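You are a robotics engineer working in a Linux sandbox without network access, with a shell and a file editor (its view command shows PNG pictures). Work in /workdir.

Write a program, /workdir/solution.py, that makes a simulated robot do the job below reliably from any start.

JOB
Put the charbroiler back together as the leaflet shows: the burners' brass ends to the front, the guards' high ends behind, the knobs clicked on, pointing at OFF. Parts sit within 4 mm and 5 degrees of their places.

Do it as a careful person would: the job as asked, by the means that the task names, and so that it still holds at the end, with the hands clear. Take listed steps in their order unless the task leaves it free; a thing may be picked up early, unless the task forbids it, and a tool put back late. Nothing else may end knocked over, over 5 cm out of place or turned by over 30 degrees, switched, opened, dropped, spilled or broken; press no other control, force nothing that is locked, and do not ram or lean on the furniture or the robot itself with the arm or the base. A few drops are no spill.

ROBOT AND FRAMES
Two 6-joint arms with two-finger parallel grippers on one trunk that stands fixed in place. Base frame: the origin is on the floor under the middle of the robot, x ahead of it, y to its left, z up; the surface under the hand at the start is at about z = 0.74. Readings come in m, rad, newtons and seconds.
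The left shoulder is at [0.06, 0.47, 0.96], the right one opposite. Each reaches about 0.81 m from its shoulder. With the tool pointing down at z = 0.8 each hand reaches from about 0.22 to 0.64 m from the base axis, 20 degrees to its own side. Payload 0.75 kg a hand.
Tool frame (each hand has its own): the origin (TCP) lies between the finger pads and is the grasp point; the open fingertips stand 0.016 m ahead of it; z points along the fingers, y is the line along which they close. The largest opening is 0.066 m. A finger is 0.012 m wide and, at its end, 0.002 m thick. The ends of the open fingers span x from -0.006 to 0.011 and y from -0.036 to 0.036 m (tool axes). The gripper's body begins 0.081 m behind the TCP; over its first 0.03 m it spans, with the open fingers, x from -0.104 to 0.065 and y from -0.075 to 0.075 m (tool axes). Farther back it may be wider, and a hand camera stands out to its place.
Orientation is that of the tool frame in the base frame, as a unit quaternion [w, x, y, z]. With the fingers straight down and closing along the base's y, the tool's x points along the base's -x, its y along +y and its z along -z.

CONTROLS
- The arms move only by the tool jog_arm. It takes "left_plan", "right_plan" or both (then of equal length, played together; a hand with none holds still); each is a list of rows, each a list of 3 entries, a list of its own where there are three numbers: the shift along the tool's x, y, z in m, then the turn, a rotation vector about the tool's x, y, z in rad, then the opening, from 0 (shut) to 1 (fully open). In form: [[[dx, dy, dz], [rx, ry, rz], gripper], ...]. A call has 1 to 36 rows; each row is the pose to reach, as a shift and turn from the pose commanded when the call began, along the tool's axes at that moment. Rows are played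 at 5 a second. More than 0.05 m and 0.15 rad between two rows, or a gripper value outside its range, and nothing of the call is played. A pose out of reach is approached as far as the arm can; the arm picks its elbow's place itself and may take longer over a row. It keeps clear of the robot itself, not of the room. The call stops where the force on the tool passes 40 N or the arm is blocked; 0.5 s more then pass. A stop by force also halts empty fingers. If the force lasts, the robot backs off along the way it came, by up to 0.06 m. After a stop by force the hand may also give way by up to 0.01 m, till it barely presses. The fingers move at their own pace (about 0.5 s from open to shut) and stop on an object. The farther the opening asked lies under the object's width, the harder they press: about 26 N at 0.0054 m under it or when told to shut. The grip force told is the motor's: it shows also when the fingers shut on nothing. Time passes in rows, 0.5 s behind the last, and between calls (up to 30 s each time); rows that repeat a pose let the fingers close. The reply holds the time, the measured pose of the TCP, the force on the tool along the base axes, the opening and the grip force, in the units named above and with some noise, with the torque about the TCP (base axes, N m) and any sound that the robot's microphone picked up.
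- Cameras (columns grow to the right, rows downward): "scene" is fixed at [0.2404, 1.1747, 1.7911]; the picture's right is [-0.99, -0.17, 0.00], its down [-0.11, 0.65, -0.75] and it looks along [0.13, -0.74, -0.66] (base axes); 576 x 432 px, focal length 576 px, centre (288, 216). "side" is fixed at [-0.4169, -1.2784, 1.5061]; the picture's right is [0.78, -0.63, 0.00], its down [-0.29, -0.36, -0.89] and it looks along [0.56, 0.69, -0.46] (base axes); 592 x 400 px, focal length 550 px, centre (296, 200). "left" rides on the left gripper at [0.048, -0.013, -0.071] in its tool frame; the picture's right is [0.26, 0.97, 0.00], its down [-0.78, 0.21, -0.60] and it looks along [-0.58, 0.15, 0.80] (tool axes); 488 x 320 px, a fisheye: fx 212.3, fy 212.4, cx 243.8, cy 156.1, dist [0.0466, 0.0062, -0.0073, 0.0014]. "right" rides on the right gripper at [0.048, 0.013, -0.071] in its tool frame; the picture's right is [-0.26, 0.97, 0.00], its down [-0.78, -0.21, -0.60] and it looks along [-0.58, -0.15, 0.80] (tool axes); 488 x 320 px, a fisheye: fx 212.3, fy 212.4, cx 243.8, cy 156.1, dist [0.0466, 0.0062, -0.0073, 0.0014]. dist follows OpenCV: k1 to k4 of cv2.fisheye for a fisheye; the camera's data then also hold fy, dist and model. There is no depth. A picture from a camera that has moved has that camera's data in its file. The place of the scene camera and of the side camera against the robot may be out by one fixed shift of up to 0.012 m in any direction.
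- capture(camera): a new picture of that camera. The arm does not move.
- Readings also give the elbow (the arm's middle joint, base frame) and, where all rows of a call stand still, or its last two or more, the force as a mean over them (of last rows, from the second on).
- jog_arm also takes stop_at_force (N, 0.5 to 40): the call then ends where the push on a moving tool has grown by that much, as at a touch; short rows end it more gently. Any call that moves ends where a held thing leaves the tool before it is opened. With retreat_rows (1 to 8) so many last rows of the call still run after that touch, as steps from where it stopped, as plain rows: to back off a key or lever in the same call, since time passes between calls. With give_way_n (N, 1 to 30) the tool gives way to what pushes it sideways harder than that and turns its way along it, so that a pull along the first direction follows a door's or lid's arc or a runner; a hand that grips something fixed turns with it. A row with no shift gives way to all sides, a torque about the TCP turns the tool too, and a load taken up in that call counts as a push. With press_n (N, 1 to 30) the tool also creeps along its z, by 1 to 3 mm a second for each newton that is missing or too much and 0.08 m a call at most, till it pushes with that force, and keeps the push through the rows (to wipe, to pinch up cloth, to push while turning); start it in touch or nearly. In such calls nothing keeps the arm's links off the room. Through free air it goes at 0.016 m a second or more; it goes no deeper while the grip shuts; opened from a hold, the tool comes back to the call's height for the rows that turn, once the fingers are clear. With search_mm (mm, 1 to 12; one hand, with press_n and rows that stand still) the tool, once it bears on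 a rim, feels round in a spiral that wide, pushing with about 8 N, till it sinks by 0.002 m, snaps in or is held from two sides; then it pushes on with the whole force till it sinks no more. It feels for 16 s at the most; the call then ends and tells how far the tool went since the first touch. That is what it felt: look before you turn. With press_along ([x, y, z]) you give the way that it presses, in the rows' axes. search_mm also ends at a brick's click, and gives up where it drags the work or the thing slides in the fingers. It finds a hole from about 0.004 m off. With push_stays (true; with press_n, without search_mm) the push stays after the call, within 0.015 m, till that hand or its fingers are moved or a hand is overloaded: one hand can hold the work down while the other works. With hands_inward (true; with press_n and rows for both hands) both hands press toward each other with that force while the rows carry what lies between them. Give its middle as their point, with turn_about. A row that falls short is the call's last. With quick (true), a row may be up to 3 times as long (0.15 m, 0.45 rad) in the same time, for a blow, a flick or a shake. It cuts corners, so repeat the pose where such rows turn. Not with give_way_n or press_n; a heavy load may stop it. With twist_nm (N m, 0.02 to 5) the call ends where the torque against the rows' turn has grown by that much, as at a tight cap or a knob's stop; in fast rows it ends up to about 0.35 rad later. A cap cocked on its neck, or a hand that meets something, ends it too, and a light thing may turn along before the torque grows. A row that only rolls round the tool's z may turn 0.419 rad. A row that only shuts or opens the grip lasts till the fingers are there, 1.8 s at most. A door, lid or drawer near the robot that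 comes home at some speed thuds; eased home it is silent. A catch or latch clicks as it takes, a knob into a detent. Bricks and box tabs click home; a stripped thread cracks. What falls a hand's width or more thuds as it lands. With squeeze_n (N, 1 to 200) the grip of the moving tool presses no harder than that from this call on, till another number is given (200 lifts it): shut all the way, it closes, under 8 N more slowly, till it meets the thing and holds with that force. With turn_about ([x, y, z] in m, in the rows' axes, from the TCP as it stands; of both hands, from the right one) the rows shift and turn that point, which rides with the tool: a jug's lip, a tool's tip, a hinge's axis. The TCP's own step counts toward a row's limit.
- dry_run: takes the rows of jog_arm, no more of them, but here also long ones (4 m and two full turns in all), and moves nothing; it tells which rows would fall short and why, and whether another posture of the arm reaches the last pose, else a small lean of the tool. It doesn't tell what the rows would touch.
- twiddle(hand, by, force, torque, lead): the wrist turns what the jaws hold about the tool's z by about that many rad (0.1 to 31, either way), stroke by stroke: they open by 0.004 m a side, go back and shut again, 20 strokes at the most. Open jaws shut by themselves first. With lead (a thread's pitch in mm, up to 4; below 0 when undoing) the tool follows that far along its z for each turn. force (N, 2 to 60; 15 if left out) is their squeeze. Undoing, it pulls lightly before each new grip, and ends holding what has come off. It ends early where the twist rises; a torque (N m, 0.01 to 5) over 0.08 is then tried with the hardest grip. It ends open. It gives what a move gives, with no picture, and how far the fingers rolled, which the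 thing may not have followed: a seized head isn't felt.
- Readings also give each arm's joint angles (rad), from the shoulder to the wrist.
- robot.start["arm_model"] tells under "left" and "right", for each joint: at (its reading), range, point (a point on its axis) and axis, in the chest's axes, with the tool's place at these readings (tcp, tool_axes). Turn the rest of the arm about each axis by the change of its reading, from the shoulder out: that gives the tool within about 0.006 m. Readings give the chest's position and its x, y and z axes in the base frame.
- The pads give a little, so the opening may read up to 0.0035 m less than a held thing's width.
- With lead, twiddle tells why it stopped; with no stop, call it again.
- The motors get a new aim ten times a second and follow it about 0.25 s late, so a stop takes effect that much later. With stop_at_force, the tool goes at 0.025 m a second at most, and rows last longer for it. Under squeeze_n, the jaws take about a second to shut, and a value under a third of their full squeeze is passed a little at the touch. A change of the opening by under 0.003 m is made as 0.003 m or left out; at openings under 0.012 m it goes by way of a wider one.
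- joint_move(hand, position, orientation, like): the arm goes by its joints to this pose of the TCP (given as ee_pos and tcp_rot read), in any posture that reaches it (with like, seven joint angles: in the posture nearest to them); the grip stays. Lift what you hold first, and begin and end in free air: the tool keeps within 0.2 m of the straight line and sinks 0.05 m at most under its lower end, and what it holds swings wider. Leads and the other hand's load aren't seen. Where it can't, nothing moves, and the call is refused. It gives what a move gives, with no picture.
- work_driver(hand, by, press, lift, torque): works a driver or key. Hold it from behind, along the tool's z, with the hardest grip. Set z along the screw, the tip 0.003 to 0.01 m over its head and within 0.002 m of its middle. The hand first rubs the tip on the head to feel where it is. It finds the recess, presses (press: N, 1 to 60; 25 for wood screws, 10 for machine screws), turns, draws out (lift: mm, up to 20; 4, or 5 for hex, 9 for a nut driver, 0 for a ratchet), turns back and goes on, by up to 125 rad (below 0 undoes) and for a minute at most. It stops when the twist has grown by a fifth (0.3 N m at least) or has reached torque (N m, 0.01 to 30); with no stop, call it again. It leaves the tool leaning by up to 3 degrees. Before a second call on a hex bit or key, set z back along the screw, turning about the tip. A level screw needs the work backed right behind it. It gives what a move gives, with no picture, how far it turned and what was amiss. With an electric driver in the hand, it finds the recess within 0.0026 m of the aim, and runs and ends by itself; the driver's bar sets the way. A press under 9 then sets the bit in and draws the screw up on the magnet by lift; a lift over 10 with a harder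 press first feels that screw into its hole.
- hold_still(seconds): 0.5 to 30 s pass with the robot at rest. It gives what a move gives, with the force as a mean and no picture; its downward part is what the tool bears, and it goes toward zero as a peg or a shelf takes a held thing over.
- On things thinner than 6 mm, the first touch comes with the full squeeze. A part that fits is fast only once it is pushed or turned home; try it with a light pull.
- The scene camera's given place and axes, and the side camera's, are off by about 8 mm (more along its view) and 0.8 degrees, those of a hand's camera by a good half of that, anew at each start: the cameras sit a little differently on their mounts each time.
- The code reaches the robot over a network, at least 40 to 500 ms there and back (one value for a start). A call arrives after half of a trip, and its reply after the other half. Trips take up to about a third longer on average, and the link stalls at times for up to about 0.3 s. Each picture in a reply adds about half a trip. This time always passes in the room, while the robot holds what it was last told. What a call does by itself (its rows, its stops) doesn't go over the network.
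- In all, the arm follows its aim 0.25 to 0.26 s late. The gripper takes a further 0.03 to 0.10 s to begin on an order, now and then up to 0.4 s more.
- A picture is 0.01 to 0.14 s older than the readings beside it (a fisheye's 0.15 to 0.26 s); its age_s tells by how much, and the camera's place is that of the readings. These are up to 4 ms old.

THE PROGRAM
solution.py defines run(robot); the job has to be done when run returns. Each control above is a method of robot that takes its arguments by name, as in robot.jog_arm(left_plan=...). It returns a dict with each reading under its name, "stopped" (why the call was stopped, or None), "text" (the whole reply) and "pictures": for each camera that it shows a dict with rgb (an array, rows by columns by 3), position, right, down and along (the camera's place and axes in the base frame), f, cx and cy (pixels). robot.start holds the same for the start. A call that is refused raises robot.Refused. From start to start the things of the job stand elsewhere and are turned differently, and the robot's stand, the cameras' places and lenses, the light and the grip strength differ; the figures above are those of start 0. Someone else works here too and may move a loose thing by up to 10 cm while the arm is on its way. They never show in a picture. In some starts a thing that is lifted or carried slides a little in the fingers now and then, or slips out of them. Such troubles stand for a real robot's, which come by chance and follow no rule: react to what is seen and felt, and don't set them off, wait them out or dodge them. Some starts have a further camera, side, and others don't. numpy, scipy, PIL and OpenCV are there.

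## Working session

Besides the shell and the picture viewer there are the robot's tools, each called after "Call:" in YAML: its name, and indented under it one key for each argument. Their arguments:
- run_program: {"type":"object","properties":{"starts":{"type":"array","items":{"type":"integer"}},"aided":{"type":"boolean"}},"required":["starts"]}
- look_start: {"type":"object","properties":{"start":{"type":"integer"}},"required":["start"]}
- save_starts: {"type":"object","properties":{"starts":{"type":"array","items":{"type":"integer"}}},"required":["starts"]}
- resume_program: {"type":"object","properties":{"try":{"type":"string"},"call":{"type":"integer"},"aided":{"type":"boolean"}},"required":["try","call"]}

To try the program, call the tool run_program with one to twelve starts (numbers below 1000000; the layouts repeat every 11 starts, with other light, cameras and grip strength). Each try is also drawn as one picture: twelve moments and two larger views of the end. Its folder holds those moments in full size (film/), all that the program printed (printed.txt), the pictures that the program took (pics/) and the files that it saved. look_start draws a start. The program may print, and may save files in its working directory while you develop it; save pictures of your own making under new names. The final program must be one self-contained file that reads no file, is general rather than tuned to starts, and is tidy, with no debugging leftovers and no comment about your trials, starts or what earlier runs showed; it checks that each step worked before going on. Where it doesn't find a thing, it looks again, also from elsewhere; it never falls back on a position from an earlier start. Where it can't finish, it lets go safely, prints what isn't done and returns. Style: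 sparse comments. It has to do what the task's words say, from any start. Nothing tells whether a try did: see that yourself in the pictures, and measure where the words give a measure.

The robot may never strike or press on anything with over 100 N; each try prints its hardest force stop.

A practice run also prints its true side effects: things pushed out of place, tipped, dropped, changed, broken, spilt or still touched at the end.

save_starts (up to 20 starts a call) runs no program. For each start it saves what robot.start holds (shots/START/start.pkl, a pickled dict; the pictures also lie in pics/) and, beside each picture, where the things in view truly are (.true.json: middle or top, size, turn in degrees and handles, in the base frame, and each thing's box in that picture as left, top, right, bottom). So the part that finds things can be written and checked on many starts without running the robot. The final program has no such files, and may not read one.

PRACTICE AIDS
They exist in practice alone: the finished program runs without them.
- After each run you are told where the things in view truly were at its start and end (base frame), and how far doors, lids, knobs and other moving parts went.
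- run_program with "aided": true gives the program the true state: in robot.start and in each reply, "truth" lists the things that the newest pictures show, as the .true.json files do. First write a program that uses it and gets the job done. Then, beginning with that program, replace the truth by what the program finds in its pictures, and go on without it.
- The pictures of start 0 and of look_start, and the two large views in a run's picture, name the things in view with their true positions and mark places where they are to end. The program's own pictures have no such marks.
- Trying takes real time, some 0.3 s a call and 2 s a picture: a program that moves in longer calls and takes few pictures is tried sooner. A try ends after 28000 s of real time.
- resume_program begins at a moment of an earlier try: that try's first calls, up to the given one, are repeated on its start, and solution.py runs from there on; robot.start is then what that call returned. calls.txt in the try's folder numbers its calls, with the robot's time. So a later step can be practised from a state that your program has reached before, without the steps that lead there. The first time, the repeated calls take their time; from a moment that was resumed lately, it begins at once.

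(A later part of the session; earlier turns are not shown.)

Call:
run_program:
  starts: [16,14]
  aided: true

```text
start 16: the program ran to its end; ended at 811 s after 456 calls; force stops 2, the hardest at 40 N; side effects: sw knob0 is still touched; picture: runs/014_start16/film.png
truly, at the start (base frame, m): tube burner middle [0.264, 0.413, 0.752], turned 11.0 degrees; flame radiant middle [0.47, 0.36, 0.753], turned 0.0 degrees; tube burner middle [0.337, 0.391, 0.752], turned -1.0 degrees; flame radiant middle [0.563, 0.355, 0.753], turned -1.0 degrees; tube burner middle [0.39, 0.332, 0.752], turned 7.0 degrees; flame radiant middle [0.658, 0.344, 0.753], turned -2.0 degrees; cast iron grate middle [0.257, -0.324, 0.752], turned -14.0 degrees; cast iron grate middle [0.378, -0.315, 0.752], turned 4.0 degrees; cast iron grate middle [0.474, -0.302, 0.752], turned -1.0 degrees; cast iron grate middle [0.555, -0.303, 0.752], turned 3.0 degrees; cast iron grate middle [0.697, -0.304, 0.752], turned 21.0 degrees; splash guard middle [0.457, 0.551, 0.781], turned -103.0 degrees; splash guard middle [0.439, 0.67, 0.781], turned -100.0 degrees; grease trough middle [0.698, -0.546, 0.76], turned 89.0 degrees; gas knob middle [0.334, -0.548, 0.755], turned -69.0 degrees; gas knob middle [0.397, -0.505, 0.755], turned -80.0 degrees
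truly, at the end (base frame, m): tube burner middle [0.519, -0.07, 0.818], turned -91.0 degrees; flame radiant middle [0.519, 0.031, 0.835], turned 90.0 degrees; tube burner middle [0.521, 0.131, 0.802], turned -90.0 degrees; flame radiant middle [0.521, 0.129, 0.835], turned 90.0 degrees; tube burner middle [0.521, 0.029, 0.802], turned -90.0 degrees; flame radiant middle [0.521, -0.07, 0.839], turned -90.0 degrees; cast iron grate middle [0.257, -0.324, 0.752], turned -14.0 degrees; cast iron grate middle [0.52, -0.091, 0.868], turned 90.0 degrees; cast iron grate middle [0.335, 0.06, 0.832], turned -6.0 degrees; cast iron grate middle [0.555, -0.303, 0.752], turned 3.0 degrees; cast iron grate middle [0.697, -0.304, 0.752], turned 21.0 degrees; splash guard middle [0.457, 0.551, 0.781], turned -103.0 degrees; splash guard middle [0.522, 0.189, 0.927], turned -90.0 degrees; grease trough middle [0.698, -0.546, 0.76], turned 89.0 degrees; gas knob middle [0.538, -0.499, 0.831], turned 62.0 degrees; gas knob middle [0.397, -0.504, 0.755], turned -80.0 degrees
the left arm was stopped: stopped in row 7 (left hand): the force on the tool passed its limit at 40 N (the readings are from after the stop); the commanded pose is now the measured one
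the left arm was stopped: stopped in row 3 (left hand): the force on the tool passed its limit at 40 N (the readings are from after the stop); the commanded pose is now the measured one
the left arm has no clear way
the right arm has no clear way
the right arm has no clear way

start 14: the program ran to its end; ended at 434 s after 232 calls; force stops 0; side effects: sw guard0 is still touched; picture: runs/014_start14/film.png
truly, at the start (base frame, m): tube burner middle [0.25, 0.279, 0.752], turned 4.0 degrees; flame radiant middle [0.479, 0.31, 0.753], turned -4.0 degrees; tube burner middle [0.338, 0.29, 0.752], turned 7.0 degrees; flame radiant middle [0.562, 0.313, 0.753], turned 3.0 degrees; tube burner middle [0.4, 0.328, 0.752], turned -5.0 degrees; flame radiant middle [0.7, 0.314, 0.753], turned -170.0 degrees; cast iron grate middle [0.246, -0.357, 0.752], turned 9.0 degrees; cast iron grate middle [0.382, -0.367, 0.752], turned 5.0 degrees; cast iron grate middle [0.475, -0.338, 0.752], turned 1.0 degrees; cast iron grate middle [0.586, -0.339, 0.752], turned -2.0 degrees; cast iron grate middle [0.75, -0.237, 0.752], turned -178.0 degrees; splash guard middle [0.456, 0.466, 0.781], turned -92.0 degrees; splash guard middle [0.403, 0.566, 0.781], turned -107.0 degrees; grease trough middle [0.67, -0.588, 0.76], turned -28.0 degrees; gas knob middle [0.287, -0.523, 0.755], turned 56.0 degrees; gas knob middle [0.362, -0.54, 0.755], turned -63.0 degrees
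truly, at the end (base frame, m): tube burner middle [0.674, -0.59, 0.776], turned 4.0 degrees; flame radiant middle [0.479, 0.31, 0.753], turned -4.0 degrees; tube burner middle [0.52, 0.081, 0.802], turned -90.0 degrees; flame radiant middle [0.562, 0.313, 0.753], turned 3.0 degrees; tube burner middle [0.525, -0.023, 0.818], turned -92.0 degrees; flame radiant middle [0.7, 0.314, 0.753], turned -170.0 degrees; cast iron grate middle [0.246, -0.357, 0.752], turned 9.0 degrees; cast iron grate middle [0.38, -0.367, 0.752], turned 4.0 degrees; cast iron grate middle [0.483, -0.402, 0.752], turned 1.0 degrees; cast iron grate middle [0.586, -0.339, 0.752], turned -2.0 degrees; cast iron grate middle [0.75, -0.237, 0.752], turned -178.0 degrees; splash guard middle [0.308, 0.483, 1.049], turned -91.0 degrees; splash guard middle [0.403, 0.566, 0.781], turned -107.0 degrees; grease trough middle [0.669, -0.589, 0.76], turned -26.0 degrees; gas knob middle [0.287, -0.523, 0.755], turned 56.0 degrees; gas knob middle [0.3, -0.127, 0.843], turned -107.0 degrees
the right arm has no clear way
the right arm has no clear way
the right arm has no clear way
the right arm has no clear way
the right arm was stopped: stopped in row 3 (right hand): the held thing left the tool; the commanded pose is now the measured one
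a grate is not where it was seen
a grate is not where it was seen
a grate is not where it was seen
the right arm has no clear way
the left arm cannot reach
a trough is not where it was seen
```

```bash
cd /workdir && wc -l src/*.py dev/*.py
```

```text
   172 src/a_geom.py
   148 src/b_shapes.py
   215 src/c_vision.py
   101 src/d_search.py
   246 src/e_arm.py
   222 src/f_bench.py
   262 src/g_plan.py
   173 src/h_job.py
   115 dev/dbg.py
    14 dev/e1.py
     9 dev/e2.py
    20 dev/e3.py
    19 dev/e4.py
    34 dev/e5.py
    14 dev/e6.py
    11 dev/finger_p.py
    24 dev/shapes_p.py
    45 dev/xkin.py
    34 dev/xlib.py
  1878 total
```

```bash
cd /workdir && cat src/a_geom.py src/b_shapes.py
```

```text
"""Reassembles the charbroiler: burners, radiants, grates, guards, trough, knobs."""
import heapq
import itertools

import cv2
import numpy as np
from scipy.ndimage import gaussian_filter1d
from scipy.spatial import ConvexHull
from scipy.spatial.transform import Rotation

MM = 0.001
DEG = np.pi / 180
TABLE = 0.74
HANDS = ('left', 'right')
UP = np.array([0, 0, 1.0])
DOWN = np.diag([-1.0, 1.0, -1.0])
norm = np.linalg.norm


# ---------------------------------------------------------------- rigid motions

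def rot(v):
    return cv2.Rodrigues(np.asarray(v, float))[0]


def rx(a):
    c, s = np.cos(a), np.sin(a)
    return np.array([[1, 0, 0], [0, c, -s], [0, s, c]])


def ry(a):
    c, s = np.cos(a), np.sin(a)
    return np.array([[c, 0, s], [0, 1, 0], [-s, 0, c]])


def rz(a):
    c, s = np.cos(a), np.sin(a)
    return np.array([[c, -s, 0], [s, c, 0], [0, 0, 1]])


def frame(p=(0, 0, 0), R=np.eye(3)):
    T = np.eye(4)
    T[:3, :3], T[:3, 3] = R, p
    return T


def inv(T):
    return frame(-T[:3, :3].T @ T[:3, 3], T[:3, :3].T)


def flat(x, y, yaw, z=TABLE):
    return frame((x, y, z), rz(yaw))


def shifted(T, d):
    return frame(T[:3, 3] + d, T[:3, :3])


def twist(d):
    return frame(d[:3], rot(d[3:]))


def untwist(T):
    return np.r_[T[:3, 3], Rotation.from_matrix(T[:3, :3]).as_rotvec()]


def adjoint(T):
    R, (x, y, z) = T[:3, :3], T[:3, 3]
    return np.block([[R, np.array([[0, -z, y], [z, 0, -x], [-y, x, 0]]) @ R], [np.zeros((3, 3)), R]])


def carry(T, P):
    return P @ T[:3, :3].T + T[:3, 3]


def unit(v):
    return v / np.maximum(norm(v, axis=-1, keepdims=True), 1e-12)


def yaw_of(T):
    return np.arctan2(T[1, 0], T[0, 0])


def wrap(a):
    return (a + np.pi) % (2 * np.pi) - np.pi


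def spread(shift, turn):
    """Covariance of a twist from standard deviations in mm and degrees."""
    return np.diag(np.r_[np.broadcast_to(shift, 3) * MM, np.broadcast_to(turn, 3) * DEG] ** 2)


# ---------------------------------------------------------------- solid models (given in mm)

def box(x0, x1, y0, y1, z0, z1):
    return np.array(list(itertools.product((x0, x1), (y0, y1), (z0, z1))), float)


def prism(axis, a, b, outline):
    return np.array([np.insert(np.array(p, float), axis, c) for c in (a, b) for p in outline])


def circle(u, v, r, n=20):
    return [(u + r * np.cos(a), v + r * np.sin(a)) for a in (np.arange(n) + 0.5) * 2 * np.pi / n]


class Shape:
    """Convex solids, each with a tone, and points along the edges that a picture may show."""
    CREASE, HOLLOW, ROUND, MARK = range(4)

    def __init__(self, solids, marks=(), step=2 * MM, outline_only=False):
        self.outline_only = outline_only
        self.corners = np.vstack([v for v, _ in solids] + [m[0] for m in marks]) * MM
        self.low, self.high = self.corners.min(0), self.corners.max(0)
        self.bounds = np.array([[v.min(0), v.max(0)] for v, _ in solids]) * MM
        self.tones = [tone for _, tone in solids]
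        planes, edges, first = [], [], 0
        for v, tone in solids:
            hull = ConvexHull(v * MM)
            eq = hull.equations
            planes.append(eq[np.unique(eq.round(4) + 0.0, axis=0, return_index=True)[1]])
            for f, others in enumerate(hull.neighbors):
                for g in others[others > f]:
                    bend = eq[f, :3] @ eq[g, :3]
                    if bend < 0.999:
                        a, b = np.intersect1d(hull.simplices[f], hull.simplices[g]) + first
                        edges.append((a, b, eq[f, :3], eq[g, :3], self.ROUND if bend > 0.9 else self.CREASE, tone))
            first += len(v)
        for v, tone in marks:
            for k in range(len(v)):
                out = unit(np.cross(v[(k + 1) % len(v)] - v[k], (0, 0, 1)))
                edges.append((first + k, first + (k + 1) % len(v), out, np.array([0, 0, 1.]), self.MARK, tone))
            first += len(v)
        self.planes = np.vstack(planes)
        self.starts = np.cumsum([0] + [len(p) for p in planes[:-1]])
        a, b, n1, n2, kind, tone = (np.array(c) for c in zip(*edges))
        count = np.maximum(norm(self.corners[b] - self.corners[a], axis=1) // step, 1).astype(int)
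        e = np.repeat(np.arange(len(a)), count)
        share = np.concatenate([(np.arange(n) + 0.5) / n for n in count])
        P = self.corners[a[e]] + share[:, None] * (self.corners[b[e]] - self.corners[a[e]])
        out, side = unit(n1 + n2)[e], unit(n1 - n2)[e]
        beyond, one, two = (self.depth(P + 0.4 * MM * d) < 0 for d in (out, side, -side))
        kind = kind[e]
        mark, hollow = kind == self.MARK, beyond & (one != two) & (kind == self.CREASE)
        keep = mark | hollow | ~(beyond | one | two) | ((kind == self.ROUND) & ~beyond)
        kind[hollow] = self.HOLLOW
        out = np.where(hollow[:, None], np.where(one[:, None], -side, side), out)
        self.edge, self.share, self.ends = e[keep], share[keep], (a[e][keep], b[e][keep])
        self.P, self.out, self.kind, self.tone = P[keep], out[keep], kind[keep], tone[e][keep]
        self.n1, self.n2 = n1[e][keep], n2[e][keep]
        self.T = unit(self.corners[self.ends[1]] - self.corners[self.ends[0]])

    def depth(self, P):
        """How far points lie outside the nearest face plane; below zero inside."""
        return np.maximum.reduceat(P @ self.planes[:, :3].T + self.planes[:, 3], self.starts, 1).min(1)

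    def distance(self, P):
        gap = np.maximum(self.bounds[:, 0] - P[:, None], P[:, None] - self.bounds[:, 1])
        boxed = np.where((gap > 0).any(2), norm(np.maximum(gap, 0), axis=2), -1)
        faced = np.maximum.reduceat(P @ self.planes[:, :3].T + self.planes[:, 3], self.starts, 1)
        return np.maximum(boxed, faced).min(1)

    def crossed(self, P, eye):
        """Whether the sight line through each point meets a solid before it, and behind it."""
        height = (P @ self.planes[:, :3].T + self.planes[:, 3]).astype(np.float32)
        rate = ((eye - P) @ self.planes[:, :3].T).astype(np.float32)
        rate[np.abs(rate) < 1e-9] = 1e-9
        t = -height / rate
        enter = np.maximum.reduceat(np.where(rate < 0, t, -np.inf), self.starts, 1)
        leave = np.minimum.reduceat(np.where(rate > 0, t, np.inf), self.starts, 1)
        hit = enter < leave
        return (hit & (leave > 0) & (enter < 1)).any(1), (hit & (leave <= 0)).any(1)


# ---------------------------------------------------------------- the charbroiler, its parts and the hand
# The body's frame lies on the table under the firebox with x to the back. A part's frame lies
# under its middle, with x along it (to the back when it is in place).

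PITCH, INNER, OUTER, LEDGE, STEM, WALL_TOP = 100.5, 151.2, 166.4, 79.5, -232.2, 157.7
STEPS = ((85.5, 49.3), (101.8, 81.6), (113.0, 115.5), (123.9, 127.6), (135.2, 0))
SIDES, ROWS = (-1, 1), (-PITCH, 0, PITCH)


def body_shape():
    under, end, plate, panel = 12.3, 135.2, -140.9, -191.2
    solids = [box(-85.5, 85.5, -INNER, INNER, under, 29.8), box(end, 136.5, -172.7, 172.7, under, 229.8),
              box(plate, -end, -OUTER, OUTER, under, 99.8), box(panel, plate, -OUTER, OUTER, under, 59.7),
              box(-260.8, panel, -OUTER, OUTER, under, LEDGE)]
    for s in SIDES:
        solids += [box(-end, end, s * INNER, s * OUTER, under, WALL_TOP),
                   box(panel, plate, s * 102.5, s * OUTER, 59.7, LEDGE),
                   box(plate, -end, s * INNER, s * OUTER, 99.8, 169.8)]
        solids += [box(s * x, s * far, -INNER, INNER, under, z) for (x, z), (far, _) in zip(STEPS, STEPS[1:])]
        for y, t in itertools.product(ROWS, SIDES):
            solids += [box(s * 86.4, s * 101.8, y + t * 13.7, y + t * 21.2, 49.3, 59.7),
                       box(s * 103.5, s * 113.0, y + t * 27.8, y + t * 35.4, 81.6, 88.1)]
    solids += [prism(2, LEDGE, 90.3, circle(STEM, y, 3.5, 16)) for y in ROWS]
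    return Shape([(v, 'steel') for v in solids])


def patch(x0, x1, y, z):
    return np.array([(x0, -y, z), (x1, -y, z), (x1, y, z), (x0, y, z)])


def burner_shape():
    return Shape([(box(-100, -51.1, -11.3, 11.3, 0, 23), 'brass'), (box(80.9, 100, -11.3, 11.3, 0, 23), 'iron'),
                  (prism(0, -51.1, 80.9, circle(0, 12, 11.7)), 'iron')], [(patch(-88.5, -64.3, 6, 23), 'iron')])


def radiant_shape():
    return Shape([(prism(0, -111, 111, [(0, 26.9), (-26.1, 11.4), (-26.1, 0), (26.1, 0), (26.1, 11.4)]), 'copper')])


def grate_shape():
    bar = np.array([(9.8, 1.8), (20.3, 1.8), (20.3, 20.6), (18.5, 23.5), (11.6, 23.5), (9.8, 20.6)])
    solids = [prism(0, -122, 122, bar * (s, 1)) for s in SIDES] + [box(-4, 4, -9.8, 9.8, 1.2, 8)]
    return Shape([(v, 'iron') for v in solids + [box(s * 110.9, s * 122, -28.8, 28.8, 0, 10) for s in SIDES]])


def guard_shape():
    end = 133.5
    solids = [box(-end, end, s * 12, s * 10.5, 0, 13.9) for s in SIDES] + [box(-end, end, -12, 12, 13.9, 15.4)]
    solids += [prism(1, -1.1, 1.1, [(-end, 15.4), (end, 15.4), (end, 82.2), (28.9, 82.2), (-end, 34.7)])]
    return Shape([(v, 'steel') for v in solids])


def trough_shape():
    rims = ((19.8, 0), (21.0, 40.2))
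    solids = [prism(0, -97.7, 97.7, [(s * (w - k), z) for k in (0, 1) for w, z in rims]) for s in SIDES]
    solids += [prism(0, s * 97.7, s * 98.7, [(t * (w - 1), z) for t in SIDES for w, z in rims]) for s in SIDES]
    return Shape([(v, 'steel') for v in solids + [box(-97.7, 97.7, -18.8, 18.8, 0, 3)]])


def knob_shape():
    disc = np.array([(*p, z) for r, z in ((18.8, 0), (17.0, 14.9)) for p in circle(0, 0, r, 24)])
    return Shape([(disc, 'iron'), (box(-16.4, 16.4, -5.4, 5.4, 14.9, 30.6), 'iron')],
                 [(patch(1, 15.5, 1.6, 30.6), 'white')], step=MM)


def finger_solids(side, opening=0.0):
    """One finger in the tool's frame, in mm."""
    layers = ((15.0, -0.9, 9.0, 0.0, 2.1), (-40.0, -20.8, 19.8, 5.54, 26.4), (-57.5, -27.1, 19.8, 7.3, 28.0))
    wedge = np.array([(x, y, z) for z, x0, x1, y0, y1 in layers for x in (x0, x1) for y in (y0, y1)])
    solids = wedge, prism(1, 7.8, 26.6, circle(18.1, -50.5, 9.8, 24)), box(-18.3, 22.5, 7.8, 28.5, -81, -57.5)
    return [((v + (0, opening / 2, 0)) * (1, side, 1), 'iron') for v in solids]


def thinned(P, cell):
    return P[np.unique(np.floor(P / cell).astype(int), axis=0, return_index=True)[1]]


def skin(x0, x1, y0, y1, z0, z1, step=12):
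    """Points on the faces of a box, in metres."""
    axes = [np.linspace(a, b, int((b - a) / step) + 2) for a, b in ((x0, x1), (y0, y1), (z0, z1))]
    P = np.array(list(itertools.product(*axes)))
    return P[((P == (x0, y0, z0)) | (P == (x1, y1, z1))).any(1)] * MM


FULL_OPENING = 0.066
FINGERTIP = np.array([4, 0, 15]) * MM
OPEN_FINGERS = Shape(finger_solids(-1, 66) + finger_solids(1, 66), step=0.5 * MM, outline_only=True)
FINGER_EDGES = Shape(finger_solids(1)).P
FINGER_POINTS = thinned(FINGER_EDGES, 5 * MM)
PALM_POINTS = np.vstack([skin(-24, 20, -75, 75, -104, -75), skin(-106, -55, -23, 23, -140, -100, 18),
                         skin(38, 66, -24, 24, -92, -70, 18), skin(-38, 38, -38, 38, -200, -110, 30)])
RAIL_POINTS = np.array(list(itertools.product((-24, 20), (-75, -62, -50, 50, 62, 75), (-75,)))) * MM
BODY = body_shape()
BODY_BLOCKS = [skin(-261, -141, -167, 167, 0, 80, 40), skin(-141, 136, -167, 167, 0, 158, 40),
               skin(135, 137, -173, 173, 0, 230, 40)]


def fingers_at(opening, points=FINGER_POINTS):
    return [(points + (0, opening / 2, 0)) * (1, s, 1) for s in SIDES]


def both_ways(values):
    return sorted({s * v for v in values for s in SIDES})


def grasps(width, tip, touch, middle=0, offsets=(0, 10, 20), aside=0, rolls=(0,), turn=0, cost=0.0):
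    """Tool poses on a part, with the fingertips down to tip and the middle of their touch at touch."""
    found = []
    choices = both_ways(offsets), both_ways([aside]), both_ways(rolls), range(-40, 41, 8), (0, 180)
    for offset, y, roll, pitch, flip in itertools.product(*choices):
        R = rz((turn + flip) * DEG) @ rx(roll * DEG) @ ry(pitch * DEG) @ DOWN
        depth = (5 * abs(R[2, 0]) + (width / 2 + 2) * abs(R[2, 1]) + tip - touch) / R[2, 2]
        pose = frame(np.array([middle + offset, y, touch]) * MM - R @ (FINGERTIP - (0, 0, depth * MM)), R)
        found.append((pose, width * MM, cost + (offset / 16) ** 2 + (pitch / 40) ** 2 + (roll / 25) ** 2))
    return found


class Kind:
    """A sort of part. From guide above its seat it is guided in. It may be taken rolled by tilts, and
    let go askew (roll, sideways shift, height). At shelf it can be left on the body's ledge for the other hand."""

    def __init__(self, name, shape, seats, holds, guide, shelf, reversible=False, tilts=(), askew=()):
        self.name, self.shape, self.guide, self.shelf = name, shape, guide * MM, shelf * MM
        self.seats = [frame(np.array(p) * MM, rz(yaw * DEG)) for *p, yaw in seats]
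        self.turns = [frame(R=rz(a)) for a in ((0, np.pi) if reversible else (0,))]
        self.tilts = np.array(both_ways((0,) + tilts)) * DEG
        self.askew = np.array(sorted({(s * r, s * y, z) for r, y, z in ((0, 0, 0), *askew) for s in SIDES})) * (DEG, MM, MM)
        self.points = thinned(shape.P, 7 * MM)
        holds = [hold for hold in holds if shape.distance(carry(hold[0], PALM_POINTS)).min() > 6 * MM]
        self.grasps, self.widths, self.grasp_costs = (np.array(column) for column in zip(*holds))


BURNER = Kind('burner', burner_shape(), [(0, y, 49.3, 0) for y in ROWS],
              grasps(23.4, 2.5, 12, rolls=(0, 7)) + grasps(23.4, 1, 12, rolls=(14, 20), cost=0.3), 33, -210,
              askew=[(0, 0, z) for z in (6, 12, 17, 22, 27)])
RADIANT = Kind('radiant', radiant_shape(), [(0, y, 81.6, 0) for y in ROWS],
               grasps(52.2, 3, 7) + grasps(52.2, 5.5, 8.5, cost=1), 35, -196, True, (4, 7), [(r, 0, 0) for r in (4, 7, 10)])
GRATE = Kind('grate', grate_shape(), [(0, y, 115.5, 0) for y in (-121, 121, -61, 61, 0)],
             grasps(40.6, 9, 15) + grasps(10.5, 10.5, 16, aside=15, cost=1.5), 13, -196, True, (6, 11))
GUARD = Kind('guard', guard_shape(), [(0, s * 158.8, WALL_TOP - 13.9, 0) for s in SIDES],
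             grasps(2.2, 55, 66, middle=12), 27, -210, tilts=(6, 12), askew=[(7, 1, 0)])
TROUGH = Kind('trough', trough_shape(), [(-166, 0, 59.7, 90)],
              grasps(41.8, 29, 35) + grasps(1.0, 26, 33, aside=20.3, cost=0.5), 21, -204, True, (6, 11, 16), ((6, 1, 0), (11, 2, 0), (17, 3, 0), (6, 1, 6)))
KNOB = Kind('knob', knob_shape(), [(STEM, y, LEDGE, 0) for y in ROWS],
            grasps(10.8, 18, 24, offsets=(0,)) + grasps(32.8, 18, 24, offsets=(0,), turn=90, cost=1.5), 12, -222)
KINDS = BURNER, RADIANT, GRATE, GUARD, TROUGH, KNOB
```

```bash
cd /workdir && cat src/e_arm.py src/f_bench.py
```

```text
# ---------------------------------------------------------------- the arms

UPPER_ARM, ELBOW_SET, FOREARM, HAND = 0.3059, 0.196, 0.3, 0.1997
LOWEST = np.array([-2.0, -1.1, ELBOW_SET + 0.3, -2.8, 0.26, -2.85])
HIGHEST = np.array([2.0, 1.265, 2.8, 2.8, 2.05, 2.85])
FAST, SLOW = 35 * MM, 8 * MM
CAMERA_MOUNT = {'left': frame((0.048, -0.0128, -0.071), rot((-0.5433, -0.4199, 1.2654))),
                'right': frame((0.048, 0.0128, -0.0702), rot((-0.4481, -0.5832, 1.7606)))}


def chain(q):
    """Tool pose from the shoulder, the elbow and wrist, and the tool's twist per joint."""
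    turned = rz(q[0])
    fore = turned @ ry(q[1] + q[2])
    rolled = fore @ rz(q[3])
    R = rolled @ ry(q[4]) @ rz(q[5])
    elbow = turned @ ry(q[1] + ELBOW_SET)[:, 2] * UPPER_ARM
    wrist = elbow + fore[:, 2] * FOREARM
    axes = np.array([(0, 0, 1), turned[:, 1], turned[:, 1], fore[:, 2], rolled[:, 1], R[:, 2]])
    return frame(wrist + R[:, 2] * HAND, R), np.array([elbow, wrist]), axes


def jacobian(q):
    T, (elbow, wrist), axes = chain(q)
    levers = T[:3, 3] - np.array([0 * elbow, 0 * elbow, elbow, wrist, wrist, wrist])
    return np.c_[np.cross(axes, levers) @ T[:3, :3], axes @ T[:3, :3]].T


def unchain(T):
    """Joint angles for tool poses from the shoulder; beyond reach the elbow comes out straight."""
    x, y, z = np.moveaxis(T[..., :3, 3] - T[..., :3, 2] * HAND, -1, 0)
    pan, r = np.arctan2(y, x), np.hypot(x, y)
    bend = np.arccos(np.clip((r * r + z * z - UPPER_ARM ** 2 - FOREARM ** 2) / (2 * UPPER_ARM * FOREARM), -1, 1))
    lift = np.arctan2(r, z) - np.arctan2(FOREARM * np.sin(bend), UPPER_ARM + FOREARM * np.cos(bend))
    c, s, cf, sf = np.cos(pan), np.sin(pan), np.cos(lift + bend), np.sin(lift + bend)
    rows = np.array([[c * cf, s * cf, -sf], [-s, c, 0 * c], [c * sf, s * sf, cf]])
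    W = np.moveaxis(rows, (0, 1), (-2, -1)) @ T[..., :3, :3]
    return np.stack([pan, lift - ELBOW_SET, bend + ELBOW_SET, np.arctan2(W[..., 1, 2], W[..., 0, 2]),
                     np.arccos(np.clip(W[..., 2, 2], -1, 1)), np.arctan2(W[..., 2, 1], -W[..., 2, 0])], -1)


def allowed(q, slack=0.0):
    return ((q > LOWEST - slack) & (q < HIGHEST + slack)).all(-1)


class Play:
    """How far the joints rest from their command: sag, and friction against the last motion."""
    JERK = np.array([1.2, 2, 2.7, 3.3, 3, 3.2]) * 1e-3

    def __init__(self):
        self.values = 1e-3 * np.array([[0, 0, 2.5, 0], [14, 33, 19, 20], [-3, -10, 9, 0],
                                       [0, 0, 3, 0], [5, 0, 4.5, 0], [0, 0, 3, 0]])
        doubt = 1e-3 * np.array([[2, 3, 1, 2], [8, 15, 4, 8], [6, 15, 2.5, 4], [3, 3, 1, 1], [5, 6, 1, 1], [3, 3, 1, 1]])
        self.cov = np.array([np.diag(d ** 2) for d in doubt])
        self.side = np.zeros(6)

    @staticmethod
    def terms(q, side):
        far = UPPER_ARM * np.sin(q[1] + ELBOW_SET) + FOREARM * np.sin(q[1] + q[2]) - 0.45
        return np.c_[np.ones(6), np.full(6, far), -side, -side * far]

    def command(self, q, side):
        return q - (self.terms(q, side) * self.values).sum(1)

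    def unsettle(self, milliradians):
        self.cov[:, 0, 0] += np.square(1e-3 * np.asarray(milliradians))

    def learn(self, q, command, moved):
        h = self.terms(q, self.side)
        gain = np.einsum('jab,jb->ja', self.cov, h) * (moved & (np.abs(self.side) == 1))[:, None]
        total = (gain * h).sum(1) + self.JERK ** 2
        self.values += gain * ((q - command - (h * self.values).sum(1)) / total)[:, None]
        self.cov -= gain[:, :, None] * gain[:, None] / total[:, None, None]


class Halted(Exception):
    """A step did not go as planned."""


class Arm:
    """One arm. q holds joint readings; tool and camera give where these truly put the hand."""
    DOUBT = np.r_[25 * MM, 25 * MM, 5 * MM, np.array([0.4, 0.4, 2, 0.8, 0.8, 2.5, 2.5, 2.5]) * DEG,
                  np.full(3, 1.2 * MM), np.full(3, 0.2 * DEG)]
    SCATTER = spread(0.6, 0.17)
    SUBSETS = np.array(list(itertools.product((False, True), repeat=6)))

    def __init__(self, robot, hand):
        self.robot, self.hand = robot, hand
        self.side = 1 if hand == 'left' else -1
        self.shoulder = np.array([0.06, 0.47 * self.side, 0.96])
        self.mount = CAMERA_MOUNT[hand]
        self.errors, self.cov, self.sights = np.zeros(17), np.diag(self.DOUBT ** 2), []
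        self.local = np.zeros(6)
        self.play = Play()
        self.part = self.held = self.width = None
        self.read(robot.start)
        self.grip = 1.0
        self.command, self.adrift = self.reading, True

    def read(self, reply):
        value = lambda name: np.array(reply[f'{self.hand}_{name}'], float)
        turn = Rotation.from_quat(np.roll(value('tcp_rot'), -1)).as_matrix()
        self.reading, self.angles = frame(value('ee_pos') - self.shoulder, turn), value('joint angles')
        q = self.angles[[0, 1, 3, 4, 5, 6]] * (-self.side, 1, 1, -self.side, 1, -self.side)
        J, miss = jacobian(q)[:3], (inv(chain(q)[0]) @ self.reading)[:3, 3]
        self.q = q + J.T @ np.linalg.solve(J @ J.T + 0.1 * np.eye(3), miss)
        self.opening = float(value('gripper_width'))
        if self.part:
            self.part.pose = self.tool() @ self.held

    # where the hand truly is

    def base(self, errors):
        return frame(self.shoulder + errors[:3], rot((errors[3], errors[4], 0)))

    def modelled(self, q, errors):
        return self.base(errors) @ chain(q + errors[5:11])[0] @ self.mount @ twist(errors[11:])

    def slopes(self, q, errors):
        camera = self.modelled(q, errors)
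        from_base = adjoint(inv(camera) @ self.base(errors))[:, :5]
        return np.c_[from_base, adjoint(inv(self.mount)) @ jacobian(q + errors[5:11]), np.eye(6)]

    def camera(self, q=None):
        return self.modelled(self.q if q is None else q, self.errors) @ twist(self.local)

    def tool(self, q=None):
        return self.camera(q) @ inv(self.mount)

    def joints(self, tools):
        end = self.mount @ twist(self.errors[11:]) @ twist(self.local) @ inv(self.mount)
        return unchain(inv(self.base(self.errors)) @ tools @ inv(end)) - self.errors[5:11]

    def forearm(self, q):
        elbow, wrist = carry(self.base(self.errors), chain(q + self.errors[5:11])[1])
        return np.linspace(elbow, wrist, 9)

    def camera_cov(self):
        H = self.slopes(self.q, self.errors)
        return H @ self.cov @ H.T + self.SCATTER

    def calibrate(self, camera, info):
        """Takes in where a picture of the body has shown the camera to be."""
        noise = np.linalg.inv(info + np.linalg.inv(spread(100, 30)))
        self.sights.append((self.q, camera, np.linalg.inv(noise + self.SCATTER)))
        for _ in range(3 if len(self.sights) < 4 else 1):
            H, g = np.diag(self.DOUBT ** -2), -self.errors / self.DOUBT ** 2
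            for q, seen, weight in self.sights:
                miss, J = untwist(inv(self.modelled(q, self.errors)) @ seen), self.slopes(q, self.errors)
                trust = 1 / (1 + miss @ weight @ miss / 25) if len(self.sights) > 3 else 1
                H, g = H + trust * J.T @ weight @ J, g + trust * J.T @ weight @ miss
            self.cov = np.linalg.inv(H)
            self.errors = self.errors + self.cov @ g
        self.local = 0.8 * self.SCATTER @ weight @ untwist(inv(self.modelled(self.q, self.errors)) @ camera)

    # moving

    def anchor(self):
        """In free air, makes the commanded pose known again."""
        if self.adrift:
            goal = chain(np.clip(self.play.command(self.q, np.zeros(6)), LOWEST, HIGHEST))[0]
            turn = np.roll(Rotation.from_matrix(goal[:3, :3]).as_quat(), 1)
            try:
                reply = self.robot.joint_move(hand=self.hand, position=(goal[:3, 3] + self.shoulder).tolist(),
                                              orientation=turn.tolist(), like=self.angles.tolist())
            except self.robot.Refused:
                return
            self.read(reply)
            self.command, self.adrift = goal, bool(reply['stopped'])
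            self.play.side = np.zeros(6)
            self.play.unsettle([3, 8, 8, 3, 3, 3])

    def send(self, poses, **options):
        steps = [untwist(inv(self.command) @ T).tolist() for T in poses]
        reply = self.robot.jog_arm(**{self.hand + '_plan': [[s[:3], s[3:], self.grip] for s in steps]}, **options)
        self.command = poses[-1]
        self.read(reply)
        short = any(words in reply['text'] for words in ('out of reach', "robot's body", 'short by'))
        if reply['stopped'] or short or options:
            self.command, self.adrift = chain(self.play.command(self.q, np.zeros(6)))[0], True
            self.play.side = np.zeros(6)
            self.play.unsettle([5, 15, 10, 5, 5, 5])
        if short or reply['stopped'] and not options:
            raise Halted(f"the {self.hand} arm was stopped: {reply['stopped'] or 'out of reach'}")
        return reply

    def set_fingers(self, opening):
        self.grip = float(np.clip(opening / FULL_OPENING, 0, 1))
        self.send([self.command] * 3)

    @staticmethod
    def stride(a, b):
        """Length of a move, with turns counted as the way of a point 0.31 m out."""
        twists = np.array([jacobian(q) @ (b - a) for q in (a, (a + b) / 2, b)])
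        return max(norm(twists[:, :3], axis=1).max(), 0.31 * norm(twists[:, 3:], axis=1).max(), 0.2 * np.abs(b - a).max())

    def move(self, path, pace=FAST, rest=0, free=True):
        """Takes the joints through the given angles; in free air the arm learns its play from that."""
        last, q, side = unchain(self.command), self.q, self.play.side
        rows, travel = [], 0.0
        for goal in path:
            step = goal - q
            turned = np.clip(side + step / 1e-3, -1, 1)
            parts = int(np.ceil(self.stride(q, goal) / pace - 0.1)) or 1
            shares = np.arange(0 if pace < FAST and np.abs(turned - side)[:3].max() > 1 else 1, parts + 1) / parts
            for share in shares:
                command = np.where(step == 0, last, self.play.command(q + step * share, turned))
                command[2] = max(command[2], ELBOW_SET + 0.15)
                count = int(self.stride(last, command) / (45 * MM)) + 1
                rows += [chain(last + (command - last) * k / count)[0] for k in range(1, count + 1)]
                last = command
            q, side, travel = goal, turned, travel + norm(step)
        rows += rows[-1:] * rest
        self.play.side = side
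        self.play.unsettle(np.array([0.5, 1.5, 1.5, 1, 1.2, 0.7]) * (0.5 + 3 * min(travel, 1.5)))
        self.local = self.local * np.exp(-travel ** 2)
        for first in range(0, len(rows), 36):
            self.send(rows[first:first + 36])
        if free:
            self.play.learn(self.q, last, np.abs(step) > 1.5e-3)

    def trimmed(self, goal, point, upright):
        """Joint angles toward a tool pose; a joint stays put where moving it would do more harm than good."""
        wanted = self.joints(goal)
        if not allowed(wanted, 0.1):
            raise Halted(f'the {self.hand} arm cannot reach')
        step = wanted - self.q
        A = np.array([1, 1, upright, 0.04, 0.04, 0.1])[:, None] * adjoint(inv(frame(point)) @ goal) @ jacobian(wanted)
        best, least = self.q, np.inf
        for moving in self.SUBSETS:
            B = A[:, moving]
            change = np.zeros(6)
            change[moving] = step[moving] + np.linalg.solve(B.T @ B + 4e-4 * np.eye(moving.sum()), B.T @ A @ (step * ~moving))
            jerk = self.play.JERK * np.where(change * self.play.side > 0, 0.8, 1.1) * moving
            cost = norm(A @ (change - step)) ** 2 + norm(A * jerk) ** 2 + 4e-4 * norm(change - step) ** 2
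            if cost < least:
                best, least = self.q + change, cost
        return best

    def creep(self, goal, point=None, upright=1.0, rest=0, free=True):
        """A short exact move that brings a point of the hand or its load to where the goal has it."""
        q = self.trimmed(goal, goal[:3, 3] if point is None else point, upright)
        if (q != self.q).any():
            self.move([q], SLOW, rest, free)


# ---------------------------------------------------------------- what is known of the bench

class Part:
    def __init__(self, kind, pose):
        self.kind, self.pose = kind, pose
        self.seat = None
        self.level = True

    def points(self):
        return carry(self.pose, self.kind.points)


class View:
    def __init__(self, pic, arm):
        self.pic, self.camera, self.cov = pic, arm.camera(), arm.camera_cov()


def levelled(T, z):
    return flat(T[0, 3], T[1, 3], yaw_of(T), z)


def stand_gap(P):
    out = np.c_[P[:, 0] - 0.172, np.abs(P[:, 1]) - 0.62, P[:, 2] - 0.845]
    return (norm(np.maximum(out, 0), axis=1) + np.minimum(out.max(1), 0)).min()


class Bench:
    def __init__(self, robot):
        self.robot = robot
        self.arms = [Arm(robot, hand) for hand in HANDS]
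        self.body, self.parts = None, []
        self.far, self.wide = dict.fromkeys(SIDES, 0.75), 0.85

    def solids(self, skip=None):
        return [(BODY, self.body)] + [(part.kind.shape, part.pose) for part in self.parts if part is not skip]

    def gap(self, P, skip=None, reach=30 * MM):
        """Least distance of points from the body and the parts, up to reach."""
        least, low, high = reach, P.min(0), P.max(0)
        for shape, pose in self.solids(skip):
            corners = carry(pose, shape.corners)
            if (corners.min(0) < high + least).all() and (corners.max(0) > low - least).all():
                Q = carry(inv(pose), P)
                Q = Q[((Q > shape.low - abs(least)) & (Q < shape.high + abs(least))).all(1)]
                if len(Q):
                    least = min(least, shape.distance(Q).min())
        return least

    def bounds(self, P):
        """Least distance of points from the table, the robot's stand and what stands behind the parts."""
        height, across = P[:, 2] - TABLE, carry(inv(self.body), P)[:, 1]
        far = np.select([across > OUTER, across < -OUTER], [self.far[1], self.far[-1]], 1.0)
        behind = 0.87 * (far + 0.014 + 0.55 * height - P[:, 0])
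        return min(height.min(), behind.min(), (self.wide - np.abs(P[:, 1])).min(), stand_gap(P))

    def set_bounds(self):
        """The hands stay over the part of the table that the parts have shown to be free."""
        P = np.vstack([part.points() for part in self.parts] + [carry(self.body, BODY.corners) - (0.05, 0, 0)])
        self.far = {s: P[s * (P[:, 1] - self.body[1, 3]) > 0, 0].max() for s in SIDES}
        self.wide = max(0.8, np.abs(P[:, 1]).max() + 0.02)

    def room(self, arm, q, opening, part=None, held=None, reach=25 * MM):
        """Clearance of the hand, its load and the forearm from all but the given part."""
        tool, fingers = arm.tool(q), np.vstack(fingers_at(opening))
        groups = [(carry(tool, fingers), 0), (carry(tool, PALM_POINTS), 3 * MM), (arm.forearm(q), 50 * MM)]
        if held is not None:
            groups.append((carry(tool @ held, part.kind.points), 0))
        # The robot guards its stand by the pose that it is told, not by the true one.
        least = min(reach, stand_gap(carry(chain(q)[0], np.vstack([fingers, PALM_POINTS])) + arm.shoulder) - 20 * MM)
        for P, padding in groups:
            least = min(least, self.bounds(P) - padding)
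            if least > 0:
                least = self.gap(P, part, least + padding) - padding
        return least

    # single pictures

    def capture(self, camera):
        return Picture(self.robot.capture(camera=camera)['pictures'][camera])

    def fit(self, view, shape, pose, cov, skip=None, **options):
        into = inv(view.camera)
        A = adjoint(inv(into @ pose))
        others = [(s, into @ T) for s, T in self.solids(skip) if s is not shape or shape is not BODY]
        return Fit(view.pic, shape, into @ pose, cov + A @ view.cov @ A.T, others, **options)

    def sight(self, arm, fit, pose, freedom=np.zeros((6, 6))):
        """Calibrates an arm from a thing whose pose is known but for some freedom."""
        A = adjoint(inv(fit.pose))
        info = fit.info @ np.linalg.inv(np.eye(6) + freedom @ fit.info)
        arm.calibrate(pose @ inv(fit.pose), A.T @ info @ A)

    def hide_fingers(self, pic, arm):
        for P in fingers_at(arm.opening):
            pic.hide(carry(inv(arm.mount), P), 3)

    def look(self, arm):
        pic = self.capture(arm.hand)
        self.hide_fingers(pic, arm)
        if arm.part:
            self.measure_load(arm, pic)
        fit = self.fit(View(pic, arm), BODY, self.body, np.zeros((6, 6)), tries=1500, runs=1)
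        if fit.count > 80 and fit.support > 0.33:
            self.sight(arm, fit, self.body)
            if arm.part:
                arm.part.pose = arm.tool() @ arm.held
        return View(pic, arm)

    def measure_load(self, arm, pic):
        """Finds how the part lies in the fingers, between which it can slide and swing."""
        pads = adjoint(inv(arm.held) @ frame(FINGERTIP - (0, 0, 6 * MM)))
        cov = pads @ spread((3, 0.4, 2), (0.8, 4, 0.4)) @ pads.T
        fit = Fit(pic, arm.part.kind.shape, inv(arm.mount) @ arm.held, cov)
        if fit.support > 0.3:
            arm.held = arm.mount @ fit.pose
            arm.part.pose = arm.tool() @ arm.held
        return fit

    def measure(self, part, arm, view, doubt):
        """Finds a resting part near where it is thought to be; False if it is not there."""
        kind = part.kind
        turns = {KNOB: np.arange(8) * np.pi / 4, GUARD: (0, np.pi)}.get(kind, (0,)) if part.seat is None else (0,)
        fits = [self.fit(view, kind.shape, part.pose @ frame(R=rz(a)), doubt, part) for a in turns]
        fit = max(fits, key=lambda f: f.merit)
        if fit.support < 0.4 or fit.count < 40:
            return False
        if part.level:
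            height = part.pose[2, 3]
            self.sight(arm, fit, levelled(view.camera @ fit.pose, height), spread((100, 100, 0.7), (0.3, 0.3, 50)))
            part.pose = levelled(arm.camera() @ fit.pose, height)
        else:
            part.pose = view.camera @ fit.pose
        return True

    # the first survey

    def guess_body(self):
        """Poses of the body as the fixed cameras show it, likeliest first."""
        found = []
        for camera in ('scene', 'side'):
            if camera in self.robot.start['pictures']:
                pic = self.capture(camera)
                overhead = Overhead([(pic, pic.pose)], (0.1, 0.95), (-0.55, 0.55), 3 * MM)
                for _, T in overhead.find(BODY, np.arange(-12, 13, 3) * DEG, 8):
                    fit = Fit(pic, BODY, inv(pic.pose) @ T, spread((7, 7, 15), (1, 1, 2.5)), tries=2000, runs=1)
                    found.append((fit.support, levelled(pic.pose @ fit.pose, TABLE)))
        return [T for _, T in sorted(found, key=lambda f: -f[0])]

    def find_mount(self, arm, pics):
        """The camera's place on the hand, from the outline of the open fingers."""
        A, nominal = adjoint(arm.mount), inv(arm.mount)
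        fits = [Fit(pic, OPEN_FINGERS, nominal, A @ spread((3, 3, 5.5), 0.35) @ A.T, backlit=True) for pic in pics]
        arm.mount = inv(max(fits, key=lambda f: f.support).pose)

    def adopt(self, arm, shots):
        """Calibrates an arm from its first pictures; False if they do not show the body where it is thought to be."""
        now, good = arm.q, 0
        for k, (arm.q, pic) in enumerate(shots):
            arm.local = np.zeros(6)
            fit = self.fit(View(pic, arm), BODY, self.body, np.zeros((6, 6)), tries=4000 if good else 20000, runs=3)
            if fit.count > (100 if good else 400) and fit.support > 0.37:
                self.sight(arm, fit, self.body)
                good += 1
        arm.q, arm.local = now, np.zeros(6)
        return good >= 3

    def views_of(self, arm, shots):
        now, views = arm.q, []
        for arm.q, pic in shots:
            views.append(View(pic, arm))
        arm.q = now
        return views

    def support(self, kind, pose, views):
        """How well pictures show a part at about a pose, and the pose that they show."""
        def seen(view):
            uv = view.pic.project(carry(inv(view.camera) @ pose, kind.points))
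            shown = view.pic.shows(uv)
            return shown.mean() ** 2 * np.ptp(uv, axis=0).max() if shown.mean() > 0.4 else 0

        doubt = spread((8, 3, 0.5), (0.3, 0.3, 25 if kind is KNOB else 2))
        best = [view for view in sorted(views, key=seen)[-4:] if seen(view)]
        fits = [(view, self.fit(view, kind.shape, pose, doubt, tries=600, runs=1)) for view in best]
        fits = [(view, fit) for view, fit in fits if fit.count]
        if not fits:
            return 0, pose
        moves = np.median([untwist(inv(pose) @ view.camera @ fit.pose) for view, fit in fits], axis=0)
        return np.mean([fit.support for _, fit in fits]), levelled(pose @ twist(moves), pose[2, 3])

    def missing(self, kind):
        return len(kind.seats) - sum(part.kind is kind for part in self.parts)

    def search_table(self, views, x=(0.12, 0.92), y=(-0.92, 0.88)):
        """Adds the parts that are not accounted for, as far as pictures show them on the table."""
        for view in views:
            for P in BODY_BLOCKS:
                view.pic.hide(carry(inv(view.camera) @ self.body, P), 2)
        overhead = Overhead([(view.pic, view.camera) for view in views], x, y, 2.5 * MM)
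        overhead.keep_to_table()
        for kind, least in ((BURNER, 1.0), (GRATE, 0.6), (RADIANT, 0.55), (KNOB, 0.65), (TROUGH, 0.35), (GUARD, 0.35)):
            if not self.missing(kind):
                continue
            for part in self.parts:
                overhead.blank(part.points())
            yaws = np.arange(0, 360 / len(kind.turns), 45 if kind is KNOB else 4) * DEG
            rated = []
            for score, T in overhead.find(kind.shape, yaws, 2 * self.missing(kind) + 4):
                support, T = self.support(kind, T, views) if score > least else (0, T)
                if support > 0.48:
                    rated.append((support + score / 2, Part(kind, T)))
            for _, part in sorted(rated, key=lambda r: -r[0]):
                if self.missing(kind) and self.gap(part.points()) > -2 * MM and self.apart(part):
                    self.parts.append(part)

    def apart(self, part):
        """Whether the part's outline from above is free of the others'."""
        outline = lambda p: cv2.convexHull((p.points()[:, :2] / MM).astype(np.float32))
        own = outline(part)
        return all(cv2.intersectConvexConvex(own, outline(other))[0] < 0.15 * cv2.contourArea(own)
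                   for other in self.parts if other.pose[2, 3] < TABLE + 0.02)
```

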